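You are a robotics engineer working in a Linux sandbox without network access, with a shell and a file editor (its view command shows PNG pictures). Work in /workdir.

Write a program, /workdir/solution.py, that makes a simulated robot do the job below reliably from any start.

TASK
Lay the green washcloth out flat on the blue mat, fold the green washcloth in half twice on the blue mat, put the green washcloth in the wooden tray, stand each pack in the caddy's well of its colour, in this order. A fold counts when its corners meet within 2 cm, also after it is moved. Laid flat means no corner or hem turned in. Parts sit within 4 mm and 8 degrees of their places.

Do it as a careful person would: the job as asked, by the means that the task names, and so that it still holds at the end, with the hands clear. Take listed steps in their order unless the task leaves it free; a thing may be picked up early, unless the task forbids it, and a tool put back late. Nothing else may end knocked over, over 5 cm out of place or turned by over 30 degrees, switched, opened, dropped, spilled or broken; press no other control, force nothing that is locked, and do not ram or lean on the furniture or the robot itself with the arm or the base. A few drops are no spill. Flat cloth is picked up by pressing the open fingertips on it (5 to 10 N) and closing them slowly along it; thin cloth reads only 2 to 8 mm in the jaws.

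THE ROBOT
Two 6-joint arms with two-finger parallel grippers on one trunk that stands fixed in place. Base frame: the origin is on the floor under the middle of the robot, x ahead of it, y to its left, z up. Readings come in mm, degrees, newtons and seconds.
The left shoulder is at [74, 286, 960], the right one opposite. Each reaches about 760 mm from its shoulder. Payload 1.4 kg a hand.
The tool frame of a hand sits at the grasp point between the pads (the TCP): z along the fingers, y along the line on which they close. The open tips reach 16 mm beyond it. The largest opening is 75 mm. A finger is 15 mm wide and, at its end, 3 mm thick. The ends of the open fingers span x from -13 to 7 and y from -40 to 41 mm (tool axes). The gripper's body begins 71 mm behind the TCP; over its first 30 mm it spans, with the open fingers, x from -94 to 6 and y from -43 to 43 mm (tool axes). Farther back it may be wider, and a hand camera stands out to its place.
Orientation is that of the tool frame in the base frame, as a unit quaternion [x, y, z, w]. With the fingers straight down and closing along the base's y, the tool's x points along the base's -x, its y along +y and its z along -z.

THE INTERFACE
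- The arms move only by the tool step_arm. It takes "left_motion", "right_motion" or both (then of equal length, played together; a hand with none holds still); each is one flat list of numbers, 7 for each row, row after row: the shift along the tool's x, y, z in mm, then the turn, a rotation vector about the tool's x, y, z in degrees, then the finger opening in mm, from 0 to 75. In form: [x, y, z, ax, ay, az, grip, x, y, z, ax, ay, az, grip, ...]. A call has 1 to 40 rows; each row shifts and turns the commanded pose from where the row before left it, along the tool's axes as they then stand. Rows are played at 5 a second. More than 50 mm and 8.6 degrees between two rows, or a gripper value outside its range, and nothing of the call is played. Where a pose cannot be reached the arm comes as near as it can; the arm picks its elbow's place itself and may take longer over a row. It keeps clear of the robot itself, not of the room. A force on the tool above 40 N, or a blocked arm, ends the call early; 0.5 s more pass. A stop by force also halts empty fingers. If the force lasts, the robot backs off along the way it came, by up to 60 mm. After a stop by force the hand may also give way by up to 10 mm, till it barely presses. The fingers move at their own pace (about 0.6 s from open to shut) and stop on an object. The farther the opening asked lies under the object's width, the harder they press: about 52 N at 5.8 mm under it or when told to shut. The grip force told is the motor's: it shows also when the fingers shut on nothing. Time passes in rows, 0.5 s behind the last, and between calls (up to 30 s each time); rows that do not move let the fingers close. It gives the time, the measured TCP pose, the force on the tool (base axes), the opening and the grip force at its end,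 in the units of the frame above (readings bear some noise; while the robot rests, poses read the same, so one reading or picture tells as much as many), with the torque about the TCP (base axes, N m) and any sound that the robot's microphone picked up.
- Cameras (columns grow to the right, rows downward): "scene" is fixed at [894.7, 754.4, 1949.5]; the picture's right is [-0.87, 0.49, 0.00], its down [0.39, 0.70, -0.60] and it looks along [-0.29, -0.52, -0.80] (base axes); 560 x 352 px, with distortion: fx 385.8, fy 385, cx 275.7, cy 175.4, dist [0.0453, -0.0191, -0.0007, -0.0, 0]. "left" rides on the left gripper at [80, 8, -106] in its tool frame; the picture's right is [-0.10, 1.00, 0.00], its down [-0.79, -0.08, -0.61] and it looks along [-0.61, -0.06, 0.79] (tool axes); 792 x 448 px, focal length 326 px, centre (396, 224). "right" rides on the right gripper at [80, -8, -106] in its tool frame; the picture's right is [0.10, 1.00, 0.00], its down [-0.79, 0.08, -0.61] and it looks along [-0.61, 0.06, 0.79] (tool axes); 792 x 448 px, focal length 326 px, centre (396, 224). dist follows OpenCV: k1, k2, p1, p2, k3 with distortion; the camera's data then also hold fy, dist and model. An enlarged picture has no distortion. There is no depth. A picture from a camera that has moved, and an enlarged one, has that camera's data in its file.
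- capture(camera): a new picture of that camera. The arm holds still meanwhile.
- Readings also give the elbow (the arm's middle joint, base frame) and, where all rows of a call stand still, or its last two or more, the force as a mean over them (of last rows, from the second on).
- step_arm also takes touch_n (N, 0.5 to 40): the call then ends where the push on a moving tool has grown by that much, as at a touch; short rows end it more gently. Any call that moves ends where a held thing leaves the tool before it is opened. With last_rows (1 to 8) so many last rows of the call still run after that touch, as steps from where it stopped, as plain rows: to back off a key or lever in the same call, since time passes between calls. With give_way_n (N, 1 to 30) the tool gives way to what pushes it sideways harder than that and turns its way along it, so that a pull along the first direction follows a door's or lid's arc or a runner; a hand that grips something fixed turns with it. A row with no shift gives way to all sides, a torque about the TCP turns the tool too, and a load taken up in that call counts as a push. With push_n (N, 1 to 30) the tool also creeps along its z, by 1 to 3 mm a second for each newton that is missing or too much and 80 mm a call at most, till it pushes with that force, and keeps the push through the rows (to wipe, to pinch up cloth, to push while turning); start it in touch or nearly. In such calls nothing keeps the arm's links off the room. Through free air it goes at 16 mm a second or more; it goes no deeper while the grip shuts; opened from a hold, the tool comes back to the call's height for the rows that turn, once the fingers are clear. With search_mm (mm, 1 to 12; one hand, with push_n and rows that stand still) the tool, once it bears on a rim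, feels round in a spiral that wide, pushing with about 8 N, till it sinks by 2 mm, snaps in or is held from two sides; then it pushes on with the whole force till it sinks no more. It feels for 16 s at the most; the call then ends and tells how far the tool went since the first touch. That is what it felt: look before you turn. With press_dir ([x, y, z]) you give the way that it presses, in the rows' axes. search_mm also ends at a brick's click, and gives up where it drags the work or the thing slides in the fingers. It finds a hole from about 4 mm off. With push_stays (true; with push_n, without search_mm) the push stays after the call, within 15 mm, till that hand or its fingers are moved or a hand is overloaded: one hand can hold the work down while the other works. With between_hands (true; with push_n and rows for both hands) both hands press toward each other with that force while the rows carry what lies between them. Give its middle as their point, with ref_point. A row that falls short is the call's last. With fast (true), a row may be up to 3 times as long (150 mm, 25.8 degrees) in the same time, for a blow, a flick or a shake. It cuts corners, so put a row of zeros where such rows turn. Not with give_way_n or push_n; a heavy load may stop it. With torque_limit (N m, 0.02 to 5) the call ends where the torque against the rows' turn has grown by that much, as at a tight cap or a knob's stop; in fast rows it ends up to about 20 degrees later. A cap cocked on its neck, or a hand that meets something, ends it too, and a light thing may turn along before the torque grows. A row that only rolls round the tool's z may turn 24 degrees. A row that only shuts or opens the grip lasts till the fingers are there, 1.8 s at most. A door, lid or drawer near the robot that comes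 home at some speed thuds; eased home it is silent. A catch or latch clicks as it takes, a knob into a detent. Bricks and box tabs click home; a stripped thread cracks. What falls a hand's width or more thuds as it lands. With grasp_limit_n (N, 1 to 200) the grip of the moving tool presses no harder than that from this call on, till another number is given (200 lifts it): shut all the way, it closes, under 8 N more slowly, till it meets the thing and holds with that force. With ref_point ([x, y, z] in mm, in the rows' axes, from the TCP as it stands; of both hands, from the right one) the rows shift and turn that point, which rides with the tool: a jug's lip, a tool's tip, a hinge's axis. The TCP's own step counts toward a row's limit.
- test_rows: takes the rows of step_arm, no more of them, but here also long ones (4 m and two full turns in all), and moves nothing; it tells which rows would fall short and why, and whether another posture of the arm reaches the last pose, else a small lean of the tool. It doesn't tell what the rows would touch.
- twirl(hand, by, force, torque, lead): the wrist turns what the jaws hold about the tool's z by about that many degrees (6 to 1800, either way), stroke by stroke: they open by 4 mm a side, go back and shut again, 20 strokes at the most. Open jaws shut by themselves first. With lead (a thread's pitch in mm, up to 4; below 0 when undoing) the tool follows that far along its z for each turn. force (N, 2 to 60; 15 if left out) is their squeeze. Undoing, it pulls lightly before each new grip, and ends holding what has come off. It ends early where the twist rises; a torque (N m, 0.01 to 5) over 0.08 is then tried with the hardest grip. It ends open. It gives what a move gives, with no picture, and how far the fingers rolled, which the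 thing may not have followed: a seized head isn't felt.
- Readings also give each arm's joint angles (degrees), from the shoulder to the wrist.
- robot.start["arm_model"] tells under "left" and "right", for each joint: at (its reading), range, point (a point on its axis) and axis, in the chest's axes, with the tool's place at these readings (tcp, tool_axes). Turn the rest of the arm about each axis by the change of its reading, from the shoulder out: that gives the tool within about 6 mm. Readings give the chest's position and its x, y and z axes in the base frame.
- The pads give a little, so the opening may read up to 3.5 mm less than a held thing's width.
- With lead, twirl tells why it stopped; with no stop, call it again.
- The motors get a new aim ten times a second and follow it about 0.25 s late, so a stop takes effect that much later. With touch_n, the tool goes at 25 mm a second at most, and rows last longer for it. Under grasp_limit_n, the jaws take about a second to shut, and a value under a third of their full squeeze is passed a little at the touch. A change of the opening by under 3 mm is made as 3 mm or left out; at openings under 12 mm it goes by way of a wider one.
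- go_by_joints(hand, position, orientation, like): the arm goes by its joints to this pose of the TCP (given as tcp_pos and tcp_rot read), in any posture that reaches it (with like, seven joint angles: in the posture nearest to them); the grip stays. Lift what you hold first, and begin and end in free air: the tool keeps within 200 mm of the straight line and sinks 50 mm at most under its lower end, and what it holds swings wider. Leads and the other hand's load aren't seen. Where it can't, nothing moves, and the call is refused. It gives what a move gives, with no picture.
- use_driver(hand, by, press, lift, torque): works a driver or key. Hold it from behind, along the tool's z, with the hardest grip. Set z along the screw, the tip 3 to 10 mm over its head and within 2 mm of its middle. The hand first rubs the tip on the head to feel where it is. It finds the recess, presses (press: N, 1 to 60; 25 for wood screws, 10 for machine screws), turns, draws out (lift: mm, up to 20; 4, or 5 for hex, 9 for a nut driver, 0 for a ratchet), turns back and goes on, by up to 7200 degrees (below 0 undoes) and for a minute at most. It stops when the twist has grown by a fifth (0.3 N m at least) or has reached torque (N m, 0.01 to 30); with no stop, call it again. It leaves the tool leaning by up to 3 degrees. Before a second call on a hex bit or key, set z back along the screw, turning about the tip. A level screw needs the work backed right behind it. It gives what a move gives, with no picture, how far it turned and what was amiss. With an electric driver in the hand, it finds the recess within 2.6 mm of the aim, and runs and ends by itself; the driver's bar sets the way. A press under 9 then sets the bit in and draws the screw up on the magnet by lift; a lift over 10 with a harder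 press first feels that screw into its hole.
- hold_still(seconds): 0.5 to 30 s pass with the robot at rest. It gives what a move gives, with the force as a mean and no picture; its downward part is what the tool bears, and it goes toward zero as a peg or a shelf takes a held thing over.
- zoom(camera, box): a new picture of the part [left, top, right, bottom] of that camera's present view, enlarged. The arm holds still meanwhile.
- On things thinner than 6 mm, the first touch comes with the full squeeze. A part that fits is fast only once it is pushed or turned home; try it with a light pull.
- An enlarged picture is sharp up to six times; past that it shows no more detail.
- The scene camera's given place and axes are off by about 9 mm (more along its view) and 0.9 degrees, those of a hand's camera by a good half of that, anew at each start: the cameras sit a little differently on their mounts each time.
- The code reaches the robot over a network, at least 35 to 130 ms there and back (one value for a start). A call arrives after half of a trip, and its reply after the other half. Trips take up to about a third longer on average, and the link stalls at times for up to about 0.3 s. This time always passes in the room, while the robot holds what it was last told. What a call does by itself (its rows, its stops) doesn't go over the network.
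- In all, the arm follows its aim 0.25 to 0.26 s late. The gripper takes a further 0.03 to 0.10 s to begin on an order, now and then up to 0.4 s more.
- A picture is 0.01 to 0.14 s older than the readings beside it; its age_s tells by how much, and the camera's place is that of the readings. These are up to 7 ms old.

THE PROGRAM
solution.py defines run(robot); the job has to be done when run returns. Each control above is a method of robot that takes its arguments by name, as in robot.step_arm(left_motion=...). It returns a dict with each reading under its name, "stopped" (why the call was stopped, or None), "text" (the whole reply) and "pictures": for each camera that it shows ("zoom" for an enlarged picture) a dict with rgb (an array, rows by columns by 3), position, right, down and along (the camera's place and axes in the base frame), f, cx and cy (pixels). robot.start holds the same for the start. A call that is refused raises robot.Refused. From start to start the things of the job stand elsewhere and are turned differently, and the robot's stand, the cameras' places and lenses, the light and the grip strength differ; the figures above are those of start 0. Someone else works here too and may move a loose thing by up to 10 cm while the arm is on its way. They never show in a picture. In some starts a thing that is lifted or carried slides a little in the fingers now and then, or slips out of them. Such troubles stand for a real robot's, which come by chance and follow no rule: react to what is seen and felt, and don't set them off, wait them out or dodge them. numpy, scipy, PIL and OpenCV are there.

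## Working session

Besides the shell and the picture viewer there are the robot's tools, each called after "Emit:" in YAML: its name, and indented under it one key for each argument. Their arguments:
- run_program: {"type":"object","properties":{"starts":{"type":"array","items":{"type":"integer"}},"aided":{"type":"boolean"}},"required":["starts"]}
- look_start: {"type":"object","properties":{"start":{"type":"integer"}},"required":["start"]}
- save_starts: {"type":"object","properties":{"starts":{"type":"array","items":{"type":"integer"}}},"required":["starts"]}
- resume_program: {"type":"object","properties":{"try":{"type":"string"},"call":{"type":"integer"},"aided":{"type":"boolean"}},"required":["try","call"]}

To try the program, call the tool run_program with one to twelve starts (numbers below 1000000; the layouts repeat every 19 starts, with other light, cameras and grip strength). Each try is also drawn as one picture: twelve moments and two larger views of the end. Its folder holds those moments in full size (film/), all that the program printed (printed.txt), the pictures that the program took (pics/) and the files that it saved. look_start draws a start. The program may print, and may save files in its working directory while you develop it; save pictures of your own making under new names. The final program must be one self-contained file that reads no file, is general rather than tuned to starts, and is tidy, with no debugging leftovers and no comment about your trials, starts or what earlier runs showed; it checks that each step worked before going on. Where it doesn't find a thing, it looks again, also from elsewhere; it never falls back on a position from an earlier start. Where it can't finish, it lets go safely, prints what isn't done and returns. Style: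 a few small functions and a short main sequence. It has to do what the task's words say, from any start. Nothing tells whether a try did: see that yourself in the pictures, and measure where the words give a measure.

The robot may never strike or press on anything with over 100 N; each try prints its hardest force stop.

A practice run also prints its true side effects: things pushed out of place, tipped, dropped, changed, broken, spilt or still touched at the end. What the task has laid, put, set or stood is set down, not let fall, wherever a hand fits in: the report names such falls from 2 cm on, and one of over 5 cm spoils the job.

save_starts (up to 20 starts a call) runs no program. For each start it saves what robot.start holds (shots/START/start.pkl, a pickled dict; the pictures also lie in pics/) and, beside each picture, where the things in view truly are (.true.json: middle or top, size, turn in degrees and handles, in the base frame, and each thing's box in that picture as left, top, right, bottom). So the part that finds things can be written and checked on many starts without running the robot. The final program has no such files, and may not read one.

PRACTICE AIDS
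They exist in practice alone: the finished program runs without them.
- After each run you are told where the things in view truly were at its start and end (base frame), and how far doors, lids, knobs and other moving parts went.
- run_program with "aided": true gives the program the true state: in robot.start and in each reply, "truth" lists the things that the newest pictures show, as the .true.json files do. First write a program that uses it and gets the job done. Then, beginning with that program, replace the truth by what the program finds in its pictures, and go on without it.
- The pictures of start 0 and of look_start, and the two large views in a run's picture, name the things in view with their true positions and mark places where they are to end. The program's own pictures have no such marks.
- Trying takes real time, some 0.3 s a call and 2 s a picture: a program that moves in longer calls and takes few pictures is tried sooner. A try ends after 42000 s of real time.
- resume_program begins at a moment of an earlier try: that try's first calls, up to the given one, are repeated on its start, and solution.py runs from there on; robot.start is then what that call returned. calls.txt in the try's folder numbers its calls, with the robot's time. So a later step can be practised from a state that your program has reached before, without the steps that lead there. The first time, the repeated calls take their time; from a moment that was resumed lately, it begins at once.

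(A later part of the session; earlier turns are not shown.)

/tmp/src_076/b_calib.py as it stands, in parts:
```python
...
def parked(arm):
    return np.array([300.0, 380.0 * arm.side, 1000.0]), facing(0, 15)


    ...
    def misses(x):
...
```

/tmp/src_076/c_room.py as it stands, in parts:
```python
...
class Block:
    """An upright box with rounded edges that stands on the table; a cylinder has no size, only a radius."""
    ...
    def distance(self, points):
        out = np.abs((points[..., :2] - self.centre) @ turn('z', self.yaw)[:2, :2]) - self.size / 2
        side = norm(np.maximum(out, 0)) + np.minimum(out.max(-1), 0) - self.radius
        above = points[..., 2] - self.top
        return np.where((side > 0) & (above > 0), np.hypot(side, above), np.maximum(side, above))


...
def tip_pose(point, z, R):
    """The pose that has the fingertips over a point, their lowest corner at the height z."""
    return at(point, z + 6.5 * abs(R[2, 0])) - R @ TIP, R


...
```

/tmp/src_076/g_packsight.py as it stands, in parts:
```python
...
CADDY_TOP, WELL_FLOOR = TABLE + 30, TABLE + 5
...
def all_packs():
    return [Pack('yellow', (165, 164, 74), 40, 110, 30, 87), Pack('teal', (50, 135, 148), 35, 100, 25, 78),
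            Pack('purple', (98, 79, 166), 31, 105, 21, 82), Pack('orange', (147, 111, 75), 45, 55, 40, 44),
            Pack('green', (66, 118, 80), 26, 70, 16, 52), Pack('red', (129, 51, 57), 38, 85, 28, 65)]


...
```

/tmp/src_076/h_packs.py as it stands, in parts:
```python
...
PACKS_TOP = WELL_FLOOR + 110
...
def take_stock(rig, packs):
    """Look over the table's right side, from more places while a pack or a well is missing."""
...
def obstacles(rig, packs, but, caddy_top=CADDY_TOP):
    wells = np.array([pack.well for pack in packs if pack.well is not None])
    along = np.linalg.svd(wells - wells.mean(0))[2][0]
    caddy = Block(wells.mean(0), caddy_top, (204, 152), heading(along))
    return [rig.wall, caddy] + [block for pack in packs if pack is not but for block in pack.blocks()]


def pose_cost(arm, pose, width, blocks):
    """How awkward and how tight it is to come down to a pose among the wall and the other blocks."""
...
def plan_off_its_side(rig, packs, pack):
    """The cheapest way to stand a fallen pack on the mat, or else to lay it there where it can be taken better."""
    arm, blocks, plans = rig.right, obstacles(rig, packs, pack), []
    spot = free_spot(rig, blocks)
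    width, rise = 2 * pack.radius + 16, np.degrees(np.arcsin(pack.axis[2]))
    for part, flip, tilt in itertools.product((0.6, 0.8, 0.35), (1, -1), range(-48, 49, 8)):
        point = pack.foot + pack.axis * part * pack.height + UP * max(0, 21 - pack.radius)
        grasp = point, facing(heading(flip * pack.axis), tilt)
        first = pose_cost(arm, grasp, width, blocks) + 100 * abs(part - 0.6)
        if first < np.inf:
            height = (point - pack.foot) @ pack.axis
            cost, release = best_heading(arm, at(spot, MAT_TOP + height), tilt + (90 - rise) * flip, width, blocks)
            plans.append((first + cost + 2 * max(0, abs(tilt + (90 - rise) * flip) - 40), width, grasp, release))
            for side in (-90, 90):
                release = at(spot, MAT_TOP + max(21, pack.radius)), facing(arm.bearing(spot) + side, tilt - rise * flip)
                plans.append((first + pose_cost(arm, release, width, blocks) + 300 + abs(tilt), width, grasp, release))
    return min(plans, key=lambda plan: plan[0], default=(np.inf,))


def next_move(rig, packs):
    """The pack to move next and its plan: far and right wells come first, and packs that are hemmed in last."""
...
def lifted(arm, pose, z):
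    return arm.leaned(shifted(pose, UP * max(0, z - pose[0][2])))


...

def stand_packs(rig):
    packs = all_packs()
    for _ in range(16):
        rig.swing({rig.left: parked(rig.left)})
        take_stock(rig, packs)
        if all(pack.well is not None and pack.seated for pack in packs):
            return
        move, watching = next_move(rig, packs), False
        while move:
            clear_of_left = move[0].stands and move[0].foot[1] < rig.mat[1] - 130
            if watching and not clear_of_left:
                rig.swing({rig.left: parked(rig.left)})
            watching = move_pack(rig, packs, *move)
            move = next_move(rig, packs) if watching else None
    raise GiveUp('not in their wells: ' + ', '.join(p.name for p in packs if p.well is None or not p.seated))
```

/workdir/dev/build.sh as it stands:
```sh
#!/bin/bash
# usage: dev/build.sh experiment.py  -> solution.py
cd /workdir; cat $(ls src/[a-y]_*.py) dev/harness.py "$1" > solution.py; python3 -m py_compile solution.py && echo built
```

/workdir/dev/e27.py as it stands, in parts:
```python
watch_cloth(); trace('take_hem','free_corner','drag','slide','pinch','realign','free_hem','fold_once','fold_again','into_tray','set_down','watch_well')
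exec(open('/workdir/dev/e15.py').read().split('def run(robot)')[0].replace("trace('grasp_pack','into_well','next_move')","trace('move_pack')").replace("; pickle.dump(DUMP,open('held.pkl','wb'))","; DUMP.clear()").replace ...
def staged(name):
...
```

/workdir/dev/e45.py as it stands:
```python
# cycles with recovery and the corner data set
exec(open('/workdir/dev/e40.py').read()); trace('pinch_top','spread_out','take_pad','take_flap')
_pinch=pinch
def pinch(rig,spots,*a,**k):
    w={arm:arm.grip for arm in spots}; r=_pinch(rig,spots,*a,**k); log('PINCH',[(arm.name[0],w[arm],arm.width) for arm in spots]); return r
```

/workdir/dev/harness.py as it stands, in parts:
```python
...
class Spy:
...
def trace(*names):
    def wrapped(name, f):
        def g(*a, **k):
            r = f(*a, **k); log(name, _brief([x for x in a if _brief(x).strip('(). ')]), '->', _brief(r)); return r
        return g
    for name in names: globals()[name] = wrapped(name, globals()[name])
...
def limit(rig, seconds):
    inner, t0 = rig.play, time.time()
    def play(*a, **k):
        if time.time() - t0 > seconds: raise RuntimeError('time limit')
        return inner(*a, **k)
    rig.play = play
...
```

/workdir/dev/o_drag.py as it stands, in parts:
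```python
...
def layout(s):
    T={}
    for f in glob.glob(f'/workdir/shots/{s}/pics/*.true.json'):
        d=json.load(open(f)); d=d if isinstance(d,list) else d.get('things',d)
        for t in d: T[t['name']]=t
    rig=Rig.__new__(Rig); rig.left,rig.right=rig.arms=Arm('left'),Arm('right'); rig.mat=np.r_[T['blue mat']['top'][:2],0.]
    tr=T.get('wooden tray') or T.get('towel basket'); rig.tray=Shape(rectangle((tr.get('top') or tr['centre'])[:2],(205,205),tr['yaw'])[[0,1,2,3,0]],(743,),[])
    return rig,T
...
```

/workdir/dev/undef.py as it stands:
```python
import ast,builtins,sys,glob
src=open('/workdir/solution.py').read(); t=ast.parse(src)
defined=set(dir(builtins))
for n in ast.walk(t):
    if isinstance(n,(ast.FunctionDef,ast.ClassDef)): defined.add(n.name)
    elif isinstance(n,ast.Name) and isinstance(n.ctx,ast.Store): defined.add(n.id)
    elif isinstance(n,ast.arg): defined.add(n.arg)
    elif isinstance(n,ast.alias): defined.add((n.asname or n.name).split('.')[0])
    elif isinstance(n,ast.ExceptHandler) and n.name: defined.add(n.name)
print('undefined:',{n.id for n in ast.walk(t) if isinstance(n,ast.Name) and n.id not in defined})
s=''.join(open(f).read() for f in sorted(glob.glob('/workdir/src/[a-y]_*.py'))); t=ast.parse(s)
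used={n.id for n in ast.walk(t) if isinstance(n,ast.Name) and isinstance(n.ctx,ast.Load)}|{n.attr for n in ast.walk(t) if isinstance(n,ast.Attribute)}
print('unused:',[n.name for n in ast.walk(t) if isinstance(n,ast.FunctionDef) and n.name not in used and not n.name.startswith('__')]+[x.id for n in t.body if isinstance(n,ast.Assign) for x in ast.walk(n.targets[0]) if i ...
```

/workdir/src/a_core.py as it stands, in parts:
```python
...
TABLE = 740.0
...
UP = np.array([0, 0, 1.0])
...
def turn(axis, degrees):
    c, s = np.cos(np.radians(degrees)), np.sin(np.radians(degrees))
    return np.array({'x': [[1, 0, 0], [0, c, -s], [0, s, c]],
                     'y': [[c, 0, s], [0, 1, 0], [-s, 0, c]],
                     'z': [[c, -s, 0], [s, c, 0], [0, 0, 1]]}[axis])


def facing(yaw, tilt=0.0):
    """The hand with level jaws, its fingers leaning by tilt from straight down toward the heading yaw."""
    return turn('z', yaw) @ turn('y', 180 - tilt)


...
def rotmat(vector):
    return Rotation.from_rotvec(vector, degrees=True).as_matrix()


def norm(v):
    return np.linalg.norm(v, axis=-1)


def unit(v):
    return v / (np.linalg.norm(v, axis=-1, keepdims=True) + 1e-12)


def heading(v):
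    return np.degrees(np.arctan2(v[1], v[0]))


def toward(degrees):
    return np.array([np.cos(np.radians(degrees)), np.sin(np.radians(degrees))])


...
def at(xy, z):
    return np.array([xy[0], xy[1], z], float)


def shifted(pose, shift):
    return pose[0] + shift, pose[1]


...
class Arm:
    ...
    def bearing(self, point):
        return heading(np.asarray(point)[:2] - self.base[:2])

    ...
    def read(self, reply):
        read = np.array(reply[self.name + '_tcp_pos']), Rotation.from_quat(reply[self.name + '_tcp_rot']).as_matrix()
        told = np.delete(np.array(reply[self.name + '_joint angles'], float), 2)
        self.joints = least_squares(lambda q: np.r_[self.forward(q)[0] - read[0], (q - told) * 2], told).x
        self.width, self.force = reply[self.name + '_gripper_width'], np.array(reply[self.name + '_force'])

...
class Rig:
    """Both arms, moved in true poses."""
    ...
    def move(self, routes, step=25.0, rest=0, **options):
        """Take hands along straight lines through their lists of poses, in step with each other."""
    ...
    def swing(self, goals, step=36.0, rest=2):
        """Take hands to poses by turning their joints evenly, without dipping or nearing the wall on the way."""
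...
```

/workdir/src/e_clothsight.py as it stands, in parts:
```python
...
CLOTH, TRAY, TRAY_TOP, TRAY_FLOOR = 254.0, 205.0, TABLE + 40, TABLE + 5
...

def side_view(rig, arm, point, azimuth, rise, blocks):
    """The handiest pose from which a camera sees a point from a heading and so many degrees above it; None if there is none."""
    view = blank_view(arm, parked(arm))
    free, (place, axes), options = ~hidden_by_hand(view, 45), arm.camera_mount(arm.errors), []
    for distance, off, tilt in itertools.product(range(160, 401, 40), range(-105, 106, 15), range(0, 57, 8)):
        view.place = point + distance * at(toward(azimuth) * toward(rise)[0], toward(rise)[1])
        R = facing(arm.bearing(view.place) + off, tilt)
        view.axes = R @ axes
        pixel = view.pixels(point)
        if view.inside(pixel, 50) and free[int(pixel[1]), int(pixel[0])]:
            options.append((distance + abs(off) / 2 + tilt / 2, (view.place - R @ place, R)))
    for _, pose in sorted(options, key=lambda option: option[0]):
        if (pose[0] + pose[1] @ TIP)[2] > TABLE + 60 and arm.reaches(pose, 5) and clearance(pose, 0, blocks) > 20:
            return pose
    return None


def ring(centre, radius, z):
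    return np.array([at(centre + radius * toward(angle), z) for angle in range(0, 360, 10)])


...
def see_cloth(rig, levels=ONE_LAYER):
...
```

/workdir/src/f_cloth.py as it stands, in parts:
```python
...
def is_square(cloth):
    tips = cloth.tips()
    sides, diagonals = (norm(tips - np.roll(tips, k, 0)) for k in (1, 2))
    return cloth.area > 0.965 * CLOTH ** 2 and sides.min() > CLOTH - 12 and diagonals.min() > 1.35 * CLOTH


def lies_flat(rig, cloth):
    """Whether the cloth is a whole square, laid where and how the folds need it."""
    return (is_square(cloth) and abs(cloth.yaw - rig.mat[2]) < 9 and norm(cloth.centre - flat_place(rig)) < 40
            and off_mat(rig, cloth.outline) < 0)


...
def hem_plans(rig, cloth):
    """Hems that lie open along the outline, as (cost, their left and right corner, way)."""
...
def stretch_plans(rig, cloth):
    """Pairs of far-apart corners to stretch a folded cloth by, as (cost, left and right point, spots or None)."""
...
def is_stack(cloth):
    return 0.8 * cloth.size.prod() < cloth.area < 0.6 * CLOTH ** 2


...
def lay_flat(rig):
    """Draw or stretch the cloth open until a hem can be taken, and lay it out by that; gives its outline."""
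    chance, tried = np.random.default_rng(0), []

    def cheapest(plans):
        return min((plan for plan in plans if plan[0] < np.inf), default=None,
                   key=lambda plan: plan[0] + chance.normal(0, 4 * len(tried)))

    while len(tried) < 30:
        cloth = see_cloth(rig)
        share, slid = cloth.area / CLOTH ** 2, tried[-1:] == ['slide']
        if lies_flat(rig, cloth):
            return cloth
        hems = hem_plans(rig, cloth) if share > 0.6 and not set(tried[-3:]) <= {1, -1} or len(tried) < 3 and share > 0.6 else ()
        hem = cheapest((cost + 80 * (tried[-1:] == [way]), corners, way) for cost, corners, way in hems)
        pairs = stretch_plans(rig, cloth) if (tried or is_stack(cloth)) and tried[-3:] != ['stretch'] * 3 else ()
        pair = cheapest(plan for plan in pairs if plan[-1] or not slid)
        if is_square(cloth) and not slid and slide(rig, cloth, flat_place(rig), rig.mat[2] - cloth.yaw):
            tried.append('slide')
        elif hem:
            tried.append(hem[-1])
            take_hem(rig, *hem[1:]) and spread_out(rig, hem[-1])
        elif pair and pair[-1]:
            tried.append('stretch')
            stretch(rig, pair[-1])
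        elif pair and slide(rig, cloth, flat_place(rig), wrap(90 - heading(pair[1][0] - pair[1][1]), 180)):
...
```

```bash
cd /workdir && sed -n 1,62p src/g_packsight.py; cat dev/e15.py; grep -c . runs/074_start1/calls.txt; tail -3 runs/074_start1/calls.txt | cut -c1-200; cat runs/074_start1/printed.txt | tail -3
```

```text
# ---------------------------------------------------------------- seeing the packs and their wells

WHITE = np.array([150.0, 170, 185])
CADDY_TOP, WELL_FLOOR = TABLE + 30, TABLE + 5


def tint(rgb):
    return rgb / (rgb.mean(-1, keepdims=True) + 1) - WHITE / WHITE.mean()


class Pack:
    """A round pack: a body up to its shoulder, then a narrower cap. It stands or lies with its foot at foot."""

    def __init__(self, name, rgb, diameter, height, cap, shoulder):
        self.name, self.tint = name, tint(np.array(rgb, float))
        self.radius, self.height, self.cap, self.shoulder = diameter / 2, height, cap / 2, shoulder
        self.foot = self.axis = self.well = None

    @property
    def stands(self):
        return self.foot is not None and self.axis[2] > 0.98

    @property
    def seated(self):
        return self.stands and self.foot[2] < CADDY_TOP - 15 and norm(self.foot[:2] - self.well) < 12

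    def shift_well(self, shift):
        if self.well is not None:
            self.foot = self.foot + at(shift, 0) if self.seated else self.foot
            self.well = self.well + shift

    def blocks(self):
        if self.foot is None:
            return []
        if self.stands:
            return [Block(self.foot, self.foot[2] + self.shoulder + 4, radius=self.radius),
                    Block(self.foot, self.foot[2] + self.height, radius=self.cap)]
        middle = self.foot + self.axis * self.height / 2
        return [Block(middle, max(self.foot[2], 2 * middle[2] - self.foot[2]) + self.radius,
                      (self.height, 2 * self.radius), heading(self.axis))]

    def likeness(self, tints):
        """About 1 for the pack's own colour, falling toward 0 for paler and for other colours."""
        along = tints @ unit(self.tint)
        across = np.sqrt(np.maximum((tints ** 2).sum(-1) - along ** 2, 0))
        return np.clip((along - 2 * np.maximum(across - 0.06 * np.abs(along), 0)) / norm(self.tint), 0, 0.8) / 0.8

    def outline(self, feet, axes, eye, out):
        """For rows of poses: points on the coloured parts of the outline seen from the eye, moved outward."""
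        feet, axes = feet[:, None], axes[:, None]
        level = ((eye - feet) * axes).sum(-1, keepdims=True)
        front = eye - feet - level * axes
        distance, front = norm(front)[..., None], unit(front)
        body = [*np.linspace(5, 0.26 * self.height, 3), 0.7 * self.height, self.shoulder - 1]
        heights = np.array(body + [self.height - 8, self.height - 3])[:, None]
        radii = np.array([self.radius] * 5 + [self.cap] * 2)[:, None]
        tangent, arc = np.arccos(np.minimum(radii / distance, 1)), np.radians([-60, -30, 0, 30, 60])[:, None]
        parts = ((heights, radii, tangent), (heights, radii, -tangent),
                 (0.7 - out, self.radius - 0.7, arc + np.pi * (level < 0)),
                 (self.height - 0.4 + out, self.cap - 0.4, arc + np.pi * (level > self.height)))
        return np.concatenate([feet + axes * height + (radius + out) * (front * np.cos(angle) + np.cross(axes, front) * np.sin(angle))
                               for height, radius, angle in parts], 1)
trace('grasp_pack','into_well','next_move')
NAMES=dict(yellow='baby shampoo bottle',teal='hair rinse bottle',purple='curl spray can',orange='hair butter jar',green='scalp oil bottle',red='hair foam bottle')
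WELLS=dict(yellow=(39,64),teal=(39,0),purple=(39,-64),orange=(-28.5,64),green=(-28.5,0),red=(-28.5,-64))
_ts=take_stock
def take_stock(rig,packs):
    _ts(rig,packs); log('STOCK',[(p.name,_brief(p.foot),_brief(p.axis) if not p.stands else '') for p in packs]); log('  wells',[_brief(p.well) for p in packs],'wall',rig.wall.centre[1]+1000-rig.mat[1])
    rig.stocks=getattr(rig,'stocks',0)+1
    if rig.stocks>8: raise GiveUp('enough')
_sh=sight_held; DUMP=[]
def sight_held(rig,packs,pack,hold):
    looks=[]; lk=rig.look
    def look(*a): looks.append(lk(*a)); looks[-1].raw=dump_view(looks[-1]); return looks[-1]
    rig.look=look; wells={p.name:p.well.copy() for p in packs}; h=_sh(rig,packs,pack,hold); del rig.look
    T=rig.robot.truth; p,R=rig.right.pose; f=p+R@h[0]; a=R@h[1]
    if NAMES[pack.name] in T:
        t=T[NAMES[pack.name]]; c=T['white hair wash caddy']; w=np.array(c['centre'][:2])+turn('z',c['yaw']+90)[:2,:2]@WELLS[pack.name]
        log('HELD',pack.name,'foot-well',(f-at(pack.well,770)).round(1),'mid-well',(f+a*pack.height/2-at(pack.well,770+pack.height/2)).round(1),'TRUE mid',(np.array(t['centre'])-at(w,770+pack.height/2)).round(1),'tilt %.1f'%np.degrees(np.arccos(a[2])),t['tilt'],'caddy',c['centre'][:2],c['yaw'])
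        DUMP.append(dict(views=[v.raw for v in looks],pack=pack.name,hold=hold,pose=(p,R),wells=wells,true=np.array(t['centre'])-at(w,770+pack.height/2),tilt=t['tilt'],errors={a.name:a.errors for a in rig.arms})); pickle.dump(DUMP,open('held.pkl','wb'))
    return h
def run(robot):
    rig=start(robot)
    try:
        views=calibrate(rig); find_wall(rig,views); log('MAT',rig.mat,'wall',rig.wall.centre[1]+1000-rig.mat[1])
        rig.off=rig.mat[:2]-np.array(rig.robot.truth['blue mat']['top'][:2]); save(rig,'cal')
        stand_packs(rig); rig.swing({rig.right:parked(rig.right)}); print('done')
    except Exception:
        log(traceback.format_exc()); print('EXC')
548
546 1216.9 s step_arm
547 1217.7 s step_arm
548 1219.9 s step_arm
Not done: stand the packs in their wells (not in their wells: teal).
```

```bash
cd /workdir && python3 - <<'EOF'
import re
p='src/h_packs.py'; s=open(p).read()
s=s.replace('''def stand_packs(rig):
''','''def roll_clear(rig, packs, pack):
    """Roll a fallen pack that cannot be grasped toward its freer side, with the shut fingertips."""
    arm, blocks, plans = rig.right, obstacles(rig, packs, pack), []
    middle, side = pack.foot + pack.axis * pack.shoulder / 2, unit(np.cross(pack.axis, UP))
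    away = max((side, -side), key=lambda way: min(block.distance(middle + 45 * way) for block in blocks))
    for behind, flip, tilt, lean in itertools.product((60, 40, 20), (1, -1), range(-48, 49, 12), (0, 20, 40)):
        point = middle + pack.radius * toward(behind) @ [UP, -away]
        start = tip_pose(point, point[2] - 3, rotmat(np.cross(UP, away) * lean) @ facing(heading(flip * pack.axis), tilt))
        cost = sum(pose_cost(arm, shifted(start, away * far), 0, blocks) for far in (0, 45))
        plans.append((cost + (abs(tilt) + lean) / 4 - behind, start))
    cost, start = min(plans, key=lambda plan: plan[0])
    arm.grip = 0.0
    if cost < np.inf and rig.swing({arm: lifted(arm, shifted(start, away * 15), PACKS_TOP + 40)}):
        rig.move({arm: [shifted(start, UP * 30)]}, 15, rest=2)
        rig.move({arm: [start, shifted(start, away * 45)]}, 4)
        rig.move({arm: [lifted(arm, arm.aim, PACKS_TOP + 50)]}, 15)


def stand_packs(rig):
''')
s=s.replace('''        move, watching = next_move(rig, packs), False
''','''        move, watching = next_move(rig, packs), False
        for pack in packs:
            if not move and pack.foot is not None and not pack.stands:
                roll_clear(rig, packs, pack)
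''')
open(p,'w').write(s)
p='src/f_cloth.py'; s=open(p).read()
old=s[s.index("    while len(tried) < 30:"):s.index("        if is_square(cloth) and not slid")]
new='''    def thrice(*kinds):
        return sum(kind in kinds for kind in tried[-3:]) == 3

    while len(tried) < 30:
        cloth = see_cloth(rig)
        share, slid = cloth.area / CLOTH ** 2, tried[-1:] == ['slide']
        if lies_flat(rig, cloth):
            return cloth
        hems = hem_plans(rig, cloth) if share > 0.6 and not thrice(1, -1) else ()
        hem = cheapest((cost + 80 * (tried[-1:] == [way]), corners, way) for cost, corners, way in hems)
        pairs = stretch_plans(rig, cloth) if (tried or is_stack(cloth)) and not thrice('stretch') else ()
        pair = cheapest(plan for plan in pairs if plan[-1] or not slid)
'''
s=s.replace(old,new); open(p,'w').write(s)
p='src/e_clothsight.py'; s=open(p).read()
i=s.index('def side_view'); j=s.index('def ring(')
open('dev/old_side_view.py','w').write(s[i:j]); open(p,'w').write(s[:i]+s[j:])
EOF
cat > dev/e47.py <<'EOF'
# packs only, from any moment (calibrates anew)
exec(open('/workdir/dev/e15.py').read().replace("trace('grasp_pack','into_well','next_move')","trace('move_pack','roll_clear')").replace("; pickle.dump(DUMP,open('held.pkl','wb'))","; DUMP.clear()").replace("rig=start(robot)","rig=Rig(Spy(robot)); limit(rig,900)"))
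EOF
cat src/b_calib.py | sed -n 120,181p; dev/build.sh dev/e47.py
```

```text
                out.append((tips / tips[:, 2:] - rays)[:, :2].ravel() / 0.0015)
        return np.concatenate(out)

    fit = least_squares(misses, np.r_[rig.mat, rig.left.errors, rig.right.errors], loss='soft_l1')
    rig.mat, (rig.left.errors, rig.right.errors) = fit.x[:3], fit.x[3:].reshape(2, -1)
    for arm in rig.arms:
        arm.aim = arm.true_pose(arm.sent, arm.way, arm.errors)
    return np.sqrt(np.mean(fit.fun ** 2))


def sight_mat(rig, arm):
    view = rig.look(arm)
    edges = mat_edges(view, rig.mat)
    if len(edges) >= 2:
        arm.sightings.append((view.joints, view.way, edges))
    return view


def find_mat(rig):
    views = [View(picture) for picture in rig.robot.start['pictures'].values()]
    rig.swing({arm: parked(arm) for arm in rig.arms})
    for yaw in (45, 20, 70):
        rig.mat = rough_mat(views)
        if rig.mat is not None:
            return
        rig.swing({arm: (parked(arm)[0], facing(-yaw * arm.side, 15)) for arm in rig.arms})
        views += [rig.look(arm) for arm in rig.arms]
    raise GiveUp('the blue mat was not found')


def calibrate(rig):
    """Show the mat to each hand's camera from several postures, and learn where the hands truly are."""
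    find_mat(rig)
    views = []
    for arm in rig.arms:
        middle = at(rig.mat, MAT_TOP)
        rig.set_grip([arm], 0)
        for swing, height, tilt in ((-50, 960, 5), (-25, 900, -15), (0, 1000, 20), (30, 900, 15), (70, 950, 0), (20, 890, -10)):
            pose = pose_to_see(arm, middle, arm.bearing(middle) + swing * arm.side, height, tilt)
            if pose and rig.swing({arm: pose}):
                views.append(sight_mat(rig, arm))
        arm.grip = 75.0
        for height, yaw in ((830, -20), (800, 0), (800, -40)):
            poses = [pose_to_see(arm, middle + [-x, y * arm.side, 0], yaw * arm.side, height, -10, 33)
                     for x, y in ((40, 0), (60, 50), (80, 90))]
            if not any(poses) or not rig.swing({arm: next(filter(None, poses))}):
                continue
            sight_mat(rig, arm)
            rays = finger_corners(rig.look(arm, (270, 140, 530, 287)))
            if rays is not None:
                arm.fingers.append((arm.width, rays))
                break
        rig.move({arm: [shifted(arm.aim, UP * max(0, 920 - arm.aim[0][2]))]}, 36)
        rig.swing({arm: parked(arm)})
        if len(arm.sightings) < 3:
            raise GiveUp('the mat\'s edges were not seen')
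        fit_errors(rig)
    for view in views:
        view.place, view.axes = view.arm.camera_pose(view.arm.true_pose(view.joints, view.way, view.arm.errors))
    return views


built
```

```bash
cd /workdir && grep -c roll_clear solution.py && python3 dev/undef.py
```

```text
3
undefined: set()
unused: []
```

Emit:
resume_program:
  try: "runs/074_start1"
  call: 548
  aided: true

```text
start 1: the program crashed; ended at 1220 s after 0 calls; force stops 0; side effects: none; picture: runs/084_start1/film.png
truly, at the start (base frame, mm): green washcloth middle [315.0, 285.0, 755.0], its own corners [[396.0, 279.0, 746.0], [376.0, 213.0, 746.0], [237.0, 152.0, 743.0], [226.0, 402.0, 743.0]], 51% lying open; blue mat top [428.0, -50.0, 741.0], turned -90.0 degrees; towel basket top [619.0, 265.0, 745.0], turned -101.0 degrees; baby shampoo bottle middle [342.0, -408.0, 795.0], turned 54.0 degrees; hair rinse bottle middle [486.0, -530.0, 790.0], turned -167.0 degrees; curl spray can middle [360.0, -256.0, 792.0], turned 46.0 degrees; hair butter jar middle [401.0, -521.0, 767.0], turned -141.0 degrees; scalp oil bottle middle [380.0, -339.0, 775.0], turned 165.0 degrees; hair foam bottle middle [241.0, -537.0, 782.0], turned -132.0 degrees; white hair wash caddy middle [488.0, -360.0, 755.0], turned -90.0 degrees; wooden tray middle [619.0, 265.0, 760.0], turned -101.0 degrees
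truly, at the end (base frame, mm): green washcloth middle [622.0, 272.0, 761.0], its own corners [[542.0, 230.0, 753.0], [551.0, 216.0, 748.0], [559.0, 244.0, 768.0], [545.0, 229.0, 759.0]], 26% lying open; blue mat top [428.0, -50.0, 741.0], turned -90.0 degrees; towel basket top [619.0, 265.0, 745.0], turned -101.0 degrees; baby shampoo bottle middle [529.0, -297.0, 800.0], turned 74.0 degrees; hair rinse bottle middle [530.0, -552.0, 757.0], turned -111.0 degrees; curl spray can middle [527.0, -424.0, 797.0], turned 58.0 degrees; hair butter jar middle [459.0, -296.0, 772.0], turned -109.0 degrees; scalp oil bottle middle [460.0, -359.0, 780.0], turned 163.0 degrees; hair foam bottle middle [459.0, -423.0, 787.0], turned -53.0 degrees; white hair wash caddy middle [488.0, -360.0, 755.0], turned -90.0 degrees; yellow toddler t-shirt middle [447.0, 592.0, 760.0], its own corners (two of the hem, then the upper outer ends) [[402.0, 613.0, 741.0], [434.0, 609.0, 742.0], [385.0, 622.0, 743.0], [477.0, 538.0, 741.0]], the middle of its top edge [454.0, 661.0, 742.0], 28% lying open; wooden tray middle [619.0, 265.0, 760.0], turned -101.0 degrees
Traceback (most recent call last):
  File "<string>", line 21, in run
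  File "solution.py", line 293, in __init__
    arm.lens = {key: robot.start['pictures'][arm.name][key] for key in ('f', 'cx', 'cy')}
                     ~~~~~~~~~~~~~~~~~~~~~~~^^^^^^^^^^
KeyError: 'left'
```

```bash
cd /workdir && cat > dev/e47.py <<'EOF'
# packs only, from any moment (calibrates anew)
def anew(robot):
    s=Spy(robot); s.start=dict(robot.start); s.start['pictures']={c:s.capture(camera=c)['pictures'][c] for c in ('scene','left','right')}
    rig=Rig(s); limit(rig,900)
    for a in rig.arms: a.stopped=True
    return rig
exec(open('/workdir/dev/e15.py').read().replace("trace('grasp_pack','into_well','next_move')","trace('move_pack','roll_clear')").replace("; pickle.dump(DUMP,open('held.pkl','wb'))","; DUMP.clear()").replace("rig=start(robot)","rig=anew(robot)"))
EOF
dev/build.sh dev/e47.py
```

```text
built
```

Emit:
resume_program:
  try: "runs/074_start1"
  call: 548
  aided: true

```text
start 1: the program ran to its end; ended at 1711 s after 213 calls; force stops 0; side effects: none; picture: runs/085_start1/film.png
truly, at the start (base frame, mm): green washcloth middle [315.0, 285.0, 755.0], its own corners [[396.0, 279.0, 746.0], [376.0, 213.0, 746.0], [237.0, 152.0, 743.0], [226.0, 402.0, 743.0]], 51% lying open; blue mat top [428.0, -50.0, 741.0], turned -90.0 degrees; towel basket top [619.0, 265.0, 745.0], turned -101.0 degrees; baby shampoo bottle middle [342.0, -408.0, 795.0], turned 54.0 degrees; hair rinse bottle middle [486.0, -530.0, 790.0], turned -167.0 degrees; curl spray can middle [360.0, -256.0, 792.0], turned 46.0 degrees; hair butter jar middle [401.0, -521.0, 767.0], turned -141.0 degrees; scalp oil bottle middle [380.0, -339.0, 775.0], turned 165.0 degrees; hair foam bottle middle [241.0, -537.0, 782.0], turned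 -132.0 degrees; white hair wash caddy middle [488.0, -360.0, 755.0], turned -90.0 degrees; wooden tray middle [619.0, 265.0, 760.0], turned -101.0 degrees
truly, at the end (base frame, mm): green washcloth middle [622.0, 272.0, 761.0], its own corners [[542.0, 230.0, 753.0], [551.0, 216.0, 748.0], [559.0, 244.0, 768.0], [545.0, 229.0, 759.0]], 26% lying open; blue mat top [428.0, -50.0, 741.0], turned -90.0 degrees; towel basket top [619.0, 265.0, 745.0], turned -101.0 degrees; baby shampoo bottle middle [529.0, -297.0, 800.0], turned 74.0 degrees; hair rinse bottle middle [552.0, -515.0, 757.0], turned -121.0 degrees; curl spray can middle [527.0, -424.0, 797.0], turned 58.0 degrees; hair butter jar middle [459.0, -296.0, 772.0], turned -109.0 degrees; scalp oil bottle middle [460.0, -359.0, 780.0], turned 163.0 degrees; hair foam bottle middle [459.0, -423.0, 787.0], turned -53.0 degrees; white hair wash caddy middle [488.0, -360.0, 755.0], turned -90.0 degrees; yellow toddler t-shirt middle [447.0, 592.0, 760.0], its own corners (two of the hem, then the upper outer ends) [[402.0, 613.0, 741.0], [434.0, 609.0, 742.0], [385.0, 622.0, 743.0], [477.0, 538.0, 741.0]], the middle of its top edge [454.0, 661.0, 742.0], 28% lying open; wooden tray middle [619.0, 265.0, 760.0], turned -101.0 degrees
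EXC
```

```bash
cd /workdir && grep -v '^  #' runs/085_start1/log.txt | cut -c1-260 | sed -E "s/\('(yellow|purple|orange|green|red)', '[^']*', '[^']*'\),? ?//g" | grep -v wells | head -40
```

```text
MAT [438.8 -46.4  -0.1] wall -528.0000000000001
CHECKPOINT cal 38
STOCK [('teal', '[502.5, -534.2, 757.5]', '[0.93, -0.36, 0.0]'), ('red', '[473.8, -420.3, 745
roll_clear ((yellow teal purple orange green red) teal) -> None
STOCK [('teal', '[527.2, -486.6, 757.5]', '[0.85, -0.52, -0.0]'), ('red', '[473.2, -418.7, 74
roll_clear ((yellow teal purple orange green red) teal) -> None
STOCK [('teal', '[528.6, -487.4, 757.5]', '[0.84, -0.55, 0.0]'), ('red', '[473.1, -418.2, 745
roll_clear ((yellow teal purple orange green red) teal) -> None
STOCK [('teal', '[525.4, -486.4, 757.5]', '[0.86, -0.52, -0.0]'), ('red', '[473.0, -418.7, 74
roll_clear ((yellow teal purple orange green red) teal) -> None
STOCK [('teal', '[529.0, -486.4, 757.5]', '[0.83, -0.56, -0.0]'), ('red', '[473.0, -418.8, 74
roll_clear ((yellow teal purple orange green red) teal) -> None
STOCK [('teal', '[528.3, -487.3, 757.5]', '[0.84, -0.55, -0.0]'), ('red', '[473.3, -418.5, 74
roll_clear ((yellow teal purple orange green red) teal) -> None
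STOCK [('teal', '[527.9, -487.6, 757.5]', '[0.84, -0.54, -0.0]'), ('red', '[473.3, -418.7, 74
roll_clear ((yellow teal purple orange green red) teal) -> None
STOCK [('teal', '[526.4, -486.5, 757.5]', '[0.85, -0.52, -0.0]'), ('red', '[472.4, -418.9, 74
roll_clear ((yellow teal purple orange green red) teal) -> None
STOCK [('teal', '[527.5, -486.0, 757.5]', '[0.83, -0.56, 0.0]'), ('red', '[473.1, -418.5, 745
Traceback (most recent call last):
  File "<string>", line 25, in run
  File "solution.py", line 2091, in stand_packs
    take_stock(rig, packs)
    ~~~~~~~~~~^^^^^^^^^^^^
  File "<string>", line 8, in take_stock
<run_path>.GiveUp: enough
```

View /workdir/runs/085_start1/film.png

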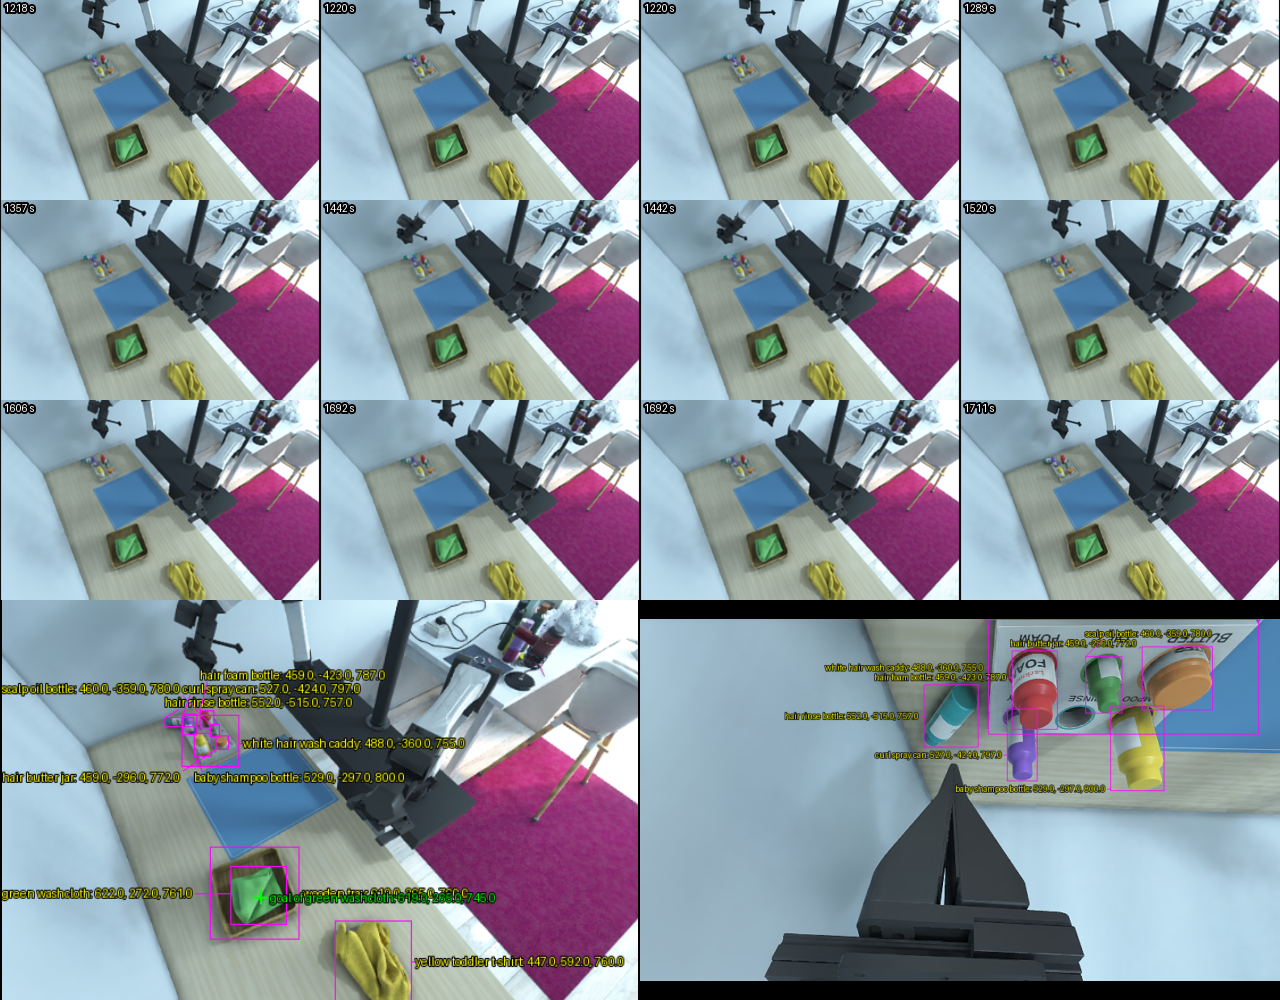

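```bash
cd /workdir && cat dev/o_packs.py | head -30; sed -n 1,14p dev/lib.py; grep -n "def all_packs" -A8 src/g_packsight.py
```

```text
exec(open('/workdir/dev/o_drag.py').read().split('class Fake')[0])
NAMES=dict(yellow='baby shampoo bottle',teal='hair rinse bottle',purple='curl spray can',orange='hair butter jar',green='scalp oil bottle',red='hair foam bottle')
WELLS=dict(yellow=(39,64),teal=(39,0),purple=(39,-64),orange=(-28.5,64),green=(-28.5,0),red=(-28.5,-64))
for s in (map(int,sys.argv[1:]) if sys.argv[1:] else range(19)):
    rig,T=layout(s)
    for f in glob.glob(f'/workdir/shots/{s+19}/pics/*.true.json'):
        for t in json.load(open(f))['things']: T.setdefault(t['name'],t)
    rig.wall=Block([0,rig.mat[1]-1540],3000,(4000,2000)); packs=all_packs(); c=rig.mat[:2]+[60,-310]
    for p in packs:
        p.well=c+WELLS[p.name]
        if NAMES[p.name] in T: p.foot,p.axis=at(T[NAMES[p.name]]['centre'],TABLE),UP
    out=[]; t=time.time(); rig.left.aim=parked(rig.left); moved=[]
    def sw(g): rig.left.aim=g[rig.left]; moved.append(1)
    rig.swing=sw
    while True:
        m=next_move(rig,packs)
        if not m: break
        p,w,g,r=m; b=obstacles(rig,packs,p); n=len(moved); watch_well(rig,packs,p)
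        out.append('%s t%d c%.0f/%.0f w%.0f%s'%(p.name[0],tilt_of(g[1]),pose_cost(rig.right,g,w,b),pose_cost(rig.right,r,2*p.radius+9,obstacles(rig,packs,p,CADDY_TOP-14)),min(99,rig.wall_room(rig.right,g,w)),' L%d'%yaw_of(rig.left.aim[1]) if len(moved)>n else '')); p.foot=at(p.well,WELL_FLOOR)
    print(s,' | '.join(out),'LEFT',[p.name for p in packs if p.foot is not None and not p.seated],'%.0fs'%(time.time()-t))
import json,glob,pickle,os,sys
exec(''.join(open(f).read() for f in sorted(glob.glob('/workdir/src/[a-y]_*.py'))))
sys.path.insert(0,'/workdir/dev')
from mont import mont
np.set_printoptions(suppress=True,linewidth=220,precision=1)
def pic(path):
    d=json.load(open(path[:-4]+'.json')); d['rgb']=cv2.imread(path)[...,::-1].copy(); return d
def undump(d,arms=None):
    v=View(dict(rgb=d['rgb'],f=d['focal'][0],cx=d['centre'][0]+.5,cy=d['centre'][1]+.5),(d['place'],d['axes']))
    v.joints,v.way,v.width=d['joints'],d['way'],d['width']; v.arm=arms[d['arm']] if arms else Arm(d['arm'] or 'left'); return v
def arms_of(ck):
    d=pickle.load(open(ck,'rb')); A={}
    for s in d['arms']: a=Arm(s['name']); a.errors=np.r_[s['errors'],0,0][:17]; a.lens=s.get('lens'); A[a.name]=a
    return A,d
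65:def all_packs():
66-    return [Pack('yellow', (165, 164, 74), 40, 110, 30, 87), Pack('teal', (50, 135, 148), 35, 100, 25, 78),
67-            Pack('purple', (98, 79, 166), 31, 105, 21, 82), Pack('orange', (147, 111, 75), 45, 55, 40, 44),
68-            Pack('green', (66, 118, 80), 26, 70, 16, 52), Pack('red', (129, 51, 57), 38, 85, 28, 65)]
69-
70-
71-def prepare(view):
72-    if not hasattr(view, 'tints'):
73-        view.tints = tint(cv2.GaussianBlur(view.rgb.astype(np.float32), (0, 0), 0.7)).astype(np.float32)
```

```bash
cd /workdir && python3 - <<'EOF'
p='src/h_packs.py'; s=open(p).read()
old=s[s.index("    for part, flip, tilt in itertools.product((0.6, 0.8, 0.35)"):s.index("        if first < np.inf:\n            height")]
new='''    for part, flip, tilt, askew in itertools.product((0.6, 0.8, 0.35), (1, -1), range(-48, 49, 8), OFFS):
        point = pack.foot + pack.axis * part * pack.height + UP * max(0, 21 - pack.radius)
        grasp = point, facing(heading(flip * pack.axis) + askew, tilt)      # the closing jaws turn the pack square to them
        width = 2 * pack.radius + 16 + abs(askew) / 2
        first = pose_cost(arm, grasp, width, blocks) + 100 * abs(part - 0.6) + 4 * abs(askew)
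'''
s=s.replace(old,new).replace("    width, rise = 2 * pack.radius + 16, np.degrees(np.arcsin(pack.axis[2]))","    rise = np.degrees(np.arcsin(pack.axis[2]))")
open('/tmp/h_try.py','w').write(s)
EOF
cat > dev/o_fallen.py <<'EOF'
exec(open('/workdir/dev/o_drag.py').read().split('class Fake')[0])
WELLS=dict(yellow=(39,64),teal=(39,0),purple=(39,-64),orange=(-28.5,64),green=(-28.5,0),red=(-28.5,-64))
def cases(n,seed=0):
    R=np.random.default_rng(seed)
    while n:
        rig,T=layout(int(R.integers(19))); rig.wall=Block([0,rig.mat[1]-1532],3000,(4000,2000)); packs=all_packs(); c=rig.mat[:2]+[60,-310]
        for p in packs: p.well=c+WELLS[p.name]; p.foot,p.axis=at(p.well,WELL_FLOOR),UP
        p=packs[R.integers(6)]; p.axis=at(toward(R.uniform(0,360)),0); mid=np.array([R.uniform(240,rig.mat[0]+130),rig.mat[1]-R.uniform(200,525),TABLE+p.radius]); p.foot=mid-p.axis*p.height/2
        if min(b.distance(np.linspace(p.foot,p.foot+p.axis*p.height,8)).min() for b in obstacles(rig,packs,p))<p.radius*.9: continue
        n-=1; yield rig,packs,p,mid
if __name__=='__main__':
    exec(open('/tmp/h_try.py').read()); t=time.time(); bad=0
    for rig,packs,p,mid in cases(60):
        r=[]
        for OFFS in ((0,),(0,-15,15,-30,30)):
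            r.append(plan_off_its_side(rig,packs,p)[0])
            if r[-1]<np.inf: break
        if r[0]==np.inf: print(p.name,mid[:2].round(),'wall %.0f'%rig.wall.distance(mid),'reach %.0f'%norm(mid[:2]-[60,-300]),'head %.0f'%heading(p.axis),np.round(r))
    print(time.time()-t)
EOF
python3 dev/o_fallen.py
```

```text
teal [ 381. -603.] wall 29 reach 441 head -166 [inf inf]
purple [ 254. -517.] wall 65 reach 291 head -32 [ inf 480.]
green [ 448. -547.] wall 35 reach 460 head -143 [inf inf]
red [ 572. -556.] wall 76 reach 572 head 31 [ inf 604.]
purple [ 551. -577.] wall 55 reach 564 head 0 [inf inf]
orange [ 292. -487.] wall 45 reach 298 head 9 [ inf 164.]
teal [ 351. -570.] wall 62 reach 397 head -3 [ inf 165.]
red [ 602. -472.] wall 60 reach 569 head -153 [ inf 229.]
orange [ 454. -447.] wall 85 reach 420 head -167 [inf inf]
teal [ 466. -474.] wall 58 reach 442 head 56 [ inf 227.]
red [ 292. -535.] wall 47 reach 331 head 140 [ inf 122.]
18.437555074691772
```

```bash
cd /workdir && python3 - <<'EOF'
s=open('/tmp/h_try.py').read().replace('OFFS','(0, -15, 15, -30, 30)').replace("width = 2 * pack.radius + 16 + abs(askew) / 2","width = min(75.0, 2 * pack.radius + 16 + abs(askew) / 2)")
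i=s.index('def roll_clear'); j=s.index('def stand_packs')
s=s[:i]+'''def push_plans(rig, packs, pack):
    """Ways to roll or shove a fallen pack to where it has more room, as (cost, first pose, last pose)."""
    arm, blocks = rig.right, obstacles(rig, packs, pack)
    middle, side = pack.foot + pack.axis * pack.height / 2, unit(np.cross(pack.axis, UP))
    rolls = [(middle + pack.radius * toward(behind) @ [UP, -way] - 3 * UP, way * 45, 60 - behind)
             for way in (side, -side) for behind in (60, 40, 20)]
    shoves = [(middle - way * (pack.height / 2 + 12), way * 80, 0) for way in (pack.axis, -pack.axis)]
    for point, push, dearer in rolls + shoves:
        line = middle + push + np.outer([-0.5, 0, 0.5], pack.axis * pack.height)
        room = min(block.distance(line).min() - (block.top - TABLE > 150) * 20 for block in blocks)
        dearer += 0.3 * abs(norm((middle + push - arm.base)[:2]) - 380) - 2 * min(room, 80)
        for off, tilt, lean in itertools.product(range(-90, 91, 30), range(0, 46, 15), (0, 20, 40)):
            first = tip_pose(point, point[2], turn('x', -lean) @ facing(arm.bearing(point) + off, tilt))
            poses = first, shifted(first, push * [1, 1, 0])
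            yield dearer + (tilt + lean) / 4 + sum(pose_cost(arm, pose, 0, blocks) for pose in poses), *poses


def push_clear(rig, packs, pack):
    """Move a fallen pack that cannot be grasped with the shut fingertips."""
    arm = rig.right
    cost, first, last = min(push_plans(rig, packs, pack), key=lambda plan: plan[0])
    arm.grip = 0.0
    arm.misses.append(first)
    if cost < np.inf and rig.swing({arm: lifted(arm, shifted(first, [0, 10, 0]), PACKS_TOP + 40)}):
        rig.move({arm: [shifted(first, UP * 35)]}, 15, rest=2)
        rig.move({arm: [first, last]}, 4)
        rig.move({arm: [lifted(arm, arm.aim, PACKS_TOP + 50)]}, 15)


'''+s[j:]
old=s[s.index("    for _ in range(16):\n        rig.swing({rig.left: parked"):s.index("        while move:")]
new='''    for count in range(20):
        rig.swing({rig.left: parked(rig.left)})
        take_stock(rig, packs)
        if all(pack.well is not None and pack.seated for pack in packs):
            return
        move, watching = next_move(rig, packs), False
        stuck = [pack for pack in packs if pack.foot is not None and not pack.stands
                 and plan_off_its_side(rig, packs, pack)[0] == np.inf]
        if stuck and (count % 3 < 2 or not move):
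            push_clear(rig, packs, stuck[count % len(stuck)])
            continue
'''
s=s.replace(old,new)
open('src/h_packs.py','w').write(s)
EOF
cat > dev/o_fallen2.py <<'EOF'
__name__='x'; exec(open('/workdir/dev/o_fallen.py').read())
t=time.time()
for rig,packs,p,mid in cases(150,1):
    if rig.wall.distance(mid)>100: continue
    out=[]
    for k in range(4):
        c=plan_off_its_side(rig,packs,p)[0]
        if c<np.inf: break
        c2,a,b=min(push_plans(rig,packs,p),key=lambda x:x[0]); out.append('%.0f:%s'%(c2,(b[0]-a[0])[:2].round()))
        if c2==np.inf: break
        rig.right.misses.append(a); p.foot=p.foot+(b[0]-a[0])*.85
    if out: print(p.name,mid[:2].round(),'wall %.0f'%rig.wall.distance(mid),'reach %.0f'%norm(mid[:2]-[60,-300]),'head %.0f'%heading(p.axis),*out,'->%.0f'%c)
print(time.time()-t)
EOF
python3 dev/o_fallen2.py
```

```text
teal [ 413. -534.] wall 98 reach 424 head 3 12:[-80.  -4.] ->369
green [ 338. -644.] wall 38 reach 442 head 159 -68:[16. 42.] ->38
green [ 417. -498.] wall 34 reach 408 head -160 -70:[-16.  42.] ->157
teal [ 337. -587.] wall 45 reach 399 head -168 -26:[78. 16.] ->270
teal [ 648. -632.] wall 50 reach 675 head 27 265:[-20.  40.] ->635
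red [ 573. -633.] wall 49 reach 612 head -10 3:[-79.  14.] ->429
yellow [ 351. -590.] wall 42 reach 411 head -10 -97:[ 7. 44.] ->153
yellow [ 457. -589.] wall 43 reach 491 head 170 -26:[-79.  13.] ->203
yellow [ 648. -567.] wall 65 reach 646 head 45 189:[-32.  32.] 205:[-32.  32.] 238:[ 32. -32.] 265:[-32.  32.] ->inf
orange [ 654. -488.] wall 44 reach 623 head -152 238:[ 21. -40.] inf:[-21.  40.] ->inf
green [ 455. -506.] wall 26 reach 445 head 177 33:[-80.   5.] -46:[ 3. 45.] ->42
green [ 504. -487.] wall 95 reach 482 head 163 44:[ 76. -24.] ->130
55.13301730155945
```

```bash
cd /workdir && sed -i "s/'roll_clear'/'push_clear','grasp_pack'/" dev/e47.py && dev/build.sh dev/e47.py && python3 dev/undef.py
```

```text
built
undefined: set()
unused: []
```

Emit:
resume_program:
  try: "runs/074_start1"
  call: 548
  aided: true

```text
start 1: the program ran to its end; ended at 1840 s after 227 calls; force stops 0; side effects: none; picture: runs/086_start1/film.png
truly, at the start (base frame, mm): green washcloth middle [315.0, 285.0, 755.0], its own corners [[396.0, 279.0, 746.0], [376.0, 213.0, 746.0], [237.0, 152.0, 743.0], [226.0, 402.0, 743.0]], 51% lying open; blue mat top [428.0, -50.0, 741.0], turned -90.0 degrees; towel basket top [619.0, 265.0, 745.0], turned -101.0 degrees; baby shampoo bottle middle [342.0, -408.0, 795.0], turned 54.0 degrees; hair rinse bottle middle [486.0, -530.0, 790.0], turned -167.0 degrees; curl spray can middle [360.0, -256.0, 792.0], turned 46.0 degrees; hair butter jar middle [401.0, -521.0, 767.0], turned -141.0 degrees; scalp oil bottle middle [380.0, -339.0, 775.0], turned 165.0 degrees; hair foam bottle middle [241.0, -537.0, 782.0], turned -132.0 degrees; white hair wash caddy middle [488.0, -360.0, 755.0], turned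 -90.0 degrees; wooden tray middle [619.0, 265.0, 760.0], turned -101.0 degrees
truly, at the end (base frame, mm): green washcloth middle [622.0, 272.0, 761.0], its own corners [[542.0, 230.0, 753.0], [551.0, 216.0, 748.0], [559.0, 244.0, 768.0], [545.0, 229.0, 759.0]], 26% lying open; blue mat top [428.0, -50.0, 741.0], turned -90.0 degrees; towel basket top [619.0, 265.0, 745.0], turned -101.0 degrees; baby shampoo bottle middle [529.0, -297.0, 800.0], turned 74.0 degrees; hair rinse bottle middle [540.0, -530.0, 757.0], turned 68.0 degrees; curl spray can middle [527.0, -424.0, 797.0], turned 58.0 degrees; hair butter jar middle [459.0, -296.0, 772.0], turned -109.0 degrees; scalp oil bottle middle [460.0, -359.0, 780.0], turned 163.0 degrees; hair foam bottle middle [459.0, -423.0, 787.0], turned -53.0 degrees; white hair wash caddy middle [488.0, -360.0, 755.0], turned -90.0 degrees; yellow toddler t-shirt middle [447.0, 592.0, 760.0], its own corners (two of the hem, then the upper outer ends) [[402.0, 613.0, 741.0], [434.0, 609.0, 742.0], [385.0, 622.0, 743.0], [477.0, 538.0, 741.0]], the middle of its top edge [454.0, 661.0, 742.0], 28% lying open; wooden tray middle [619.0, 265.0, 760.0], turned -101.0 degrees
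EXC
```

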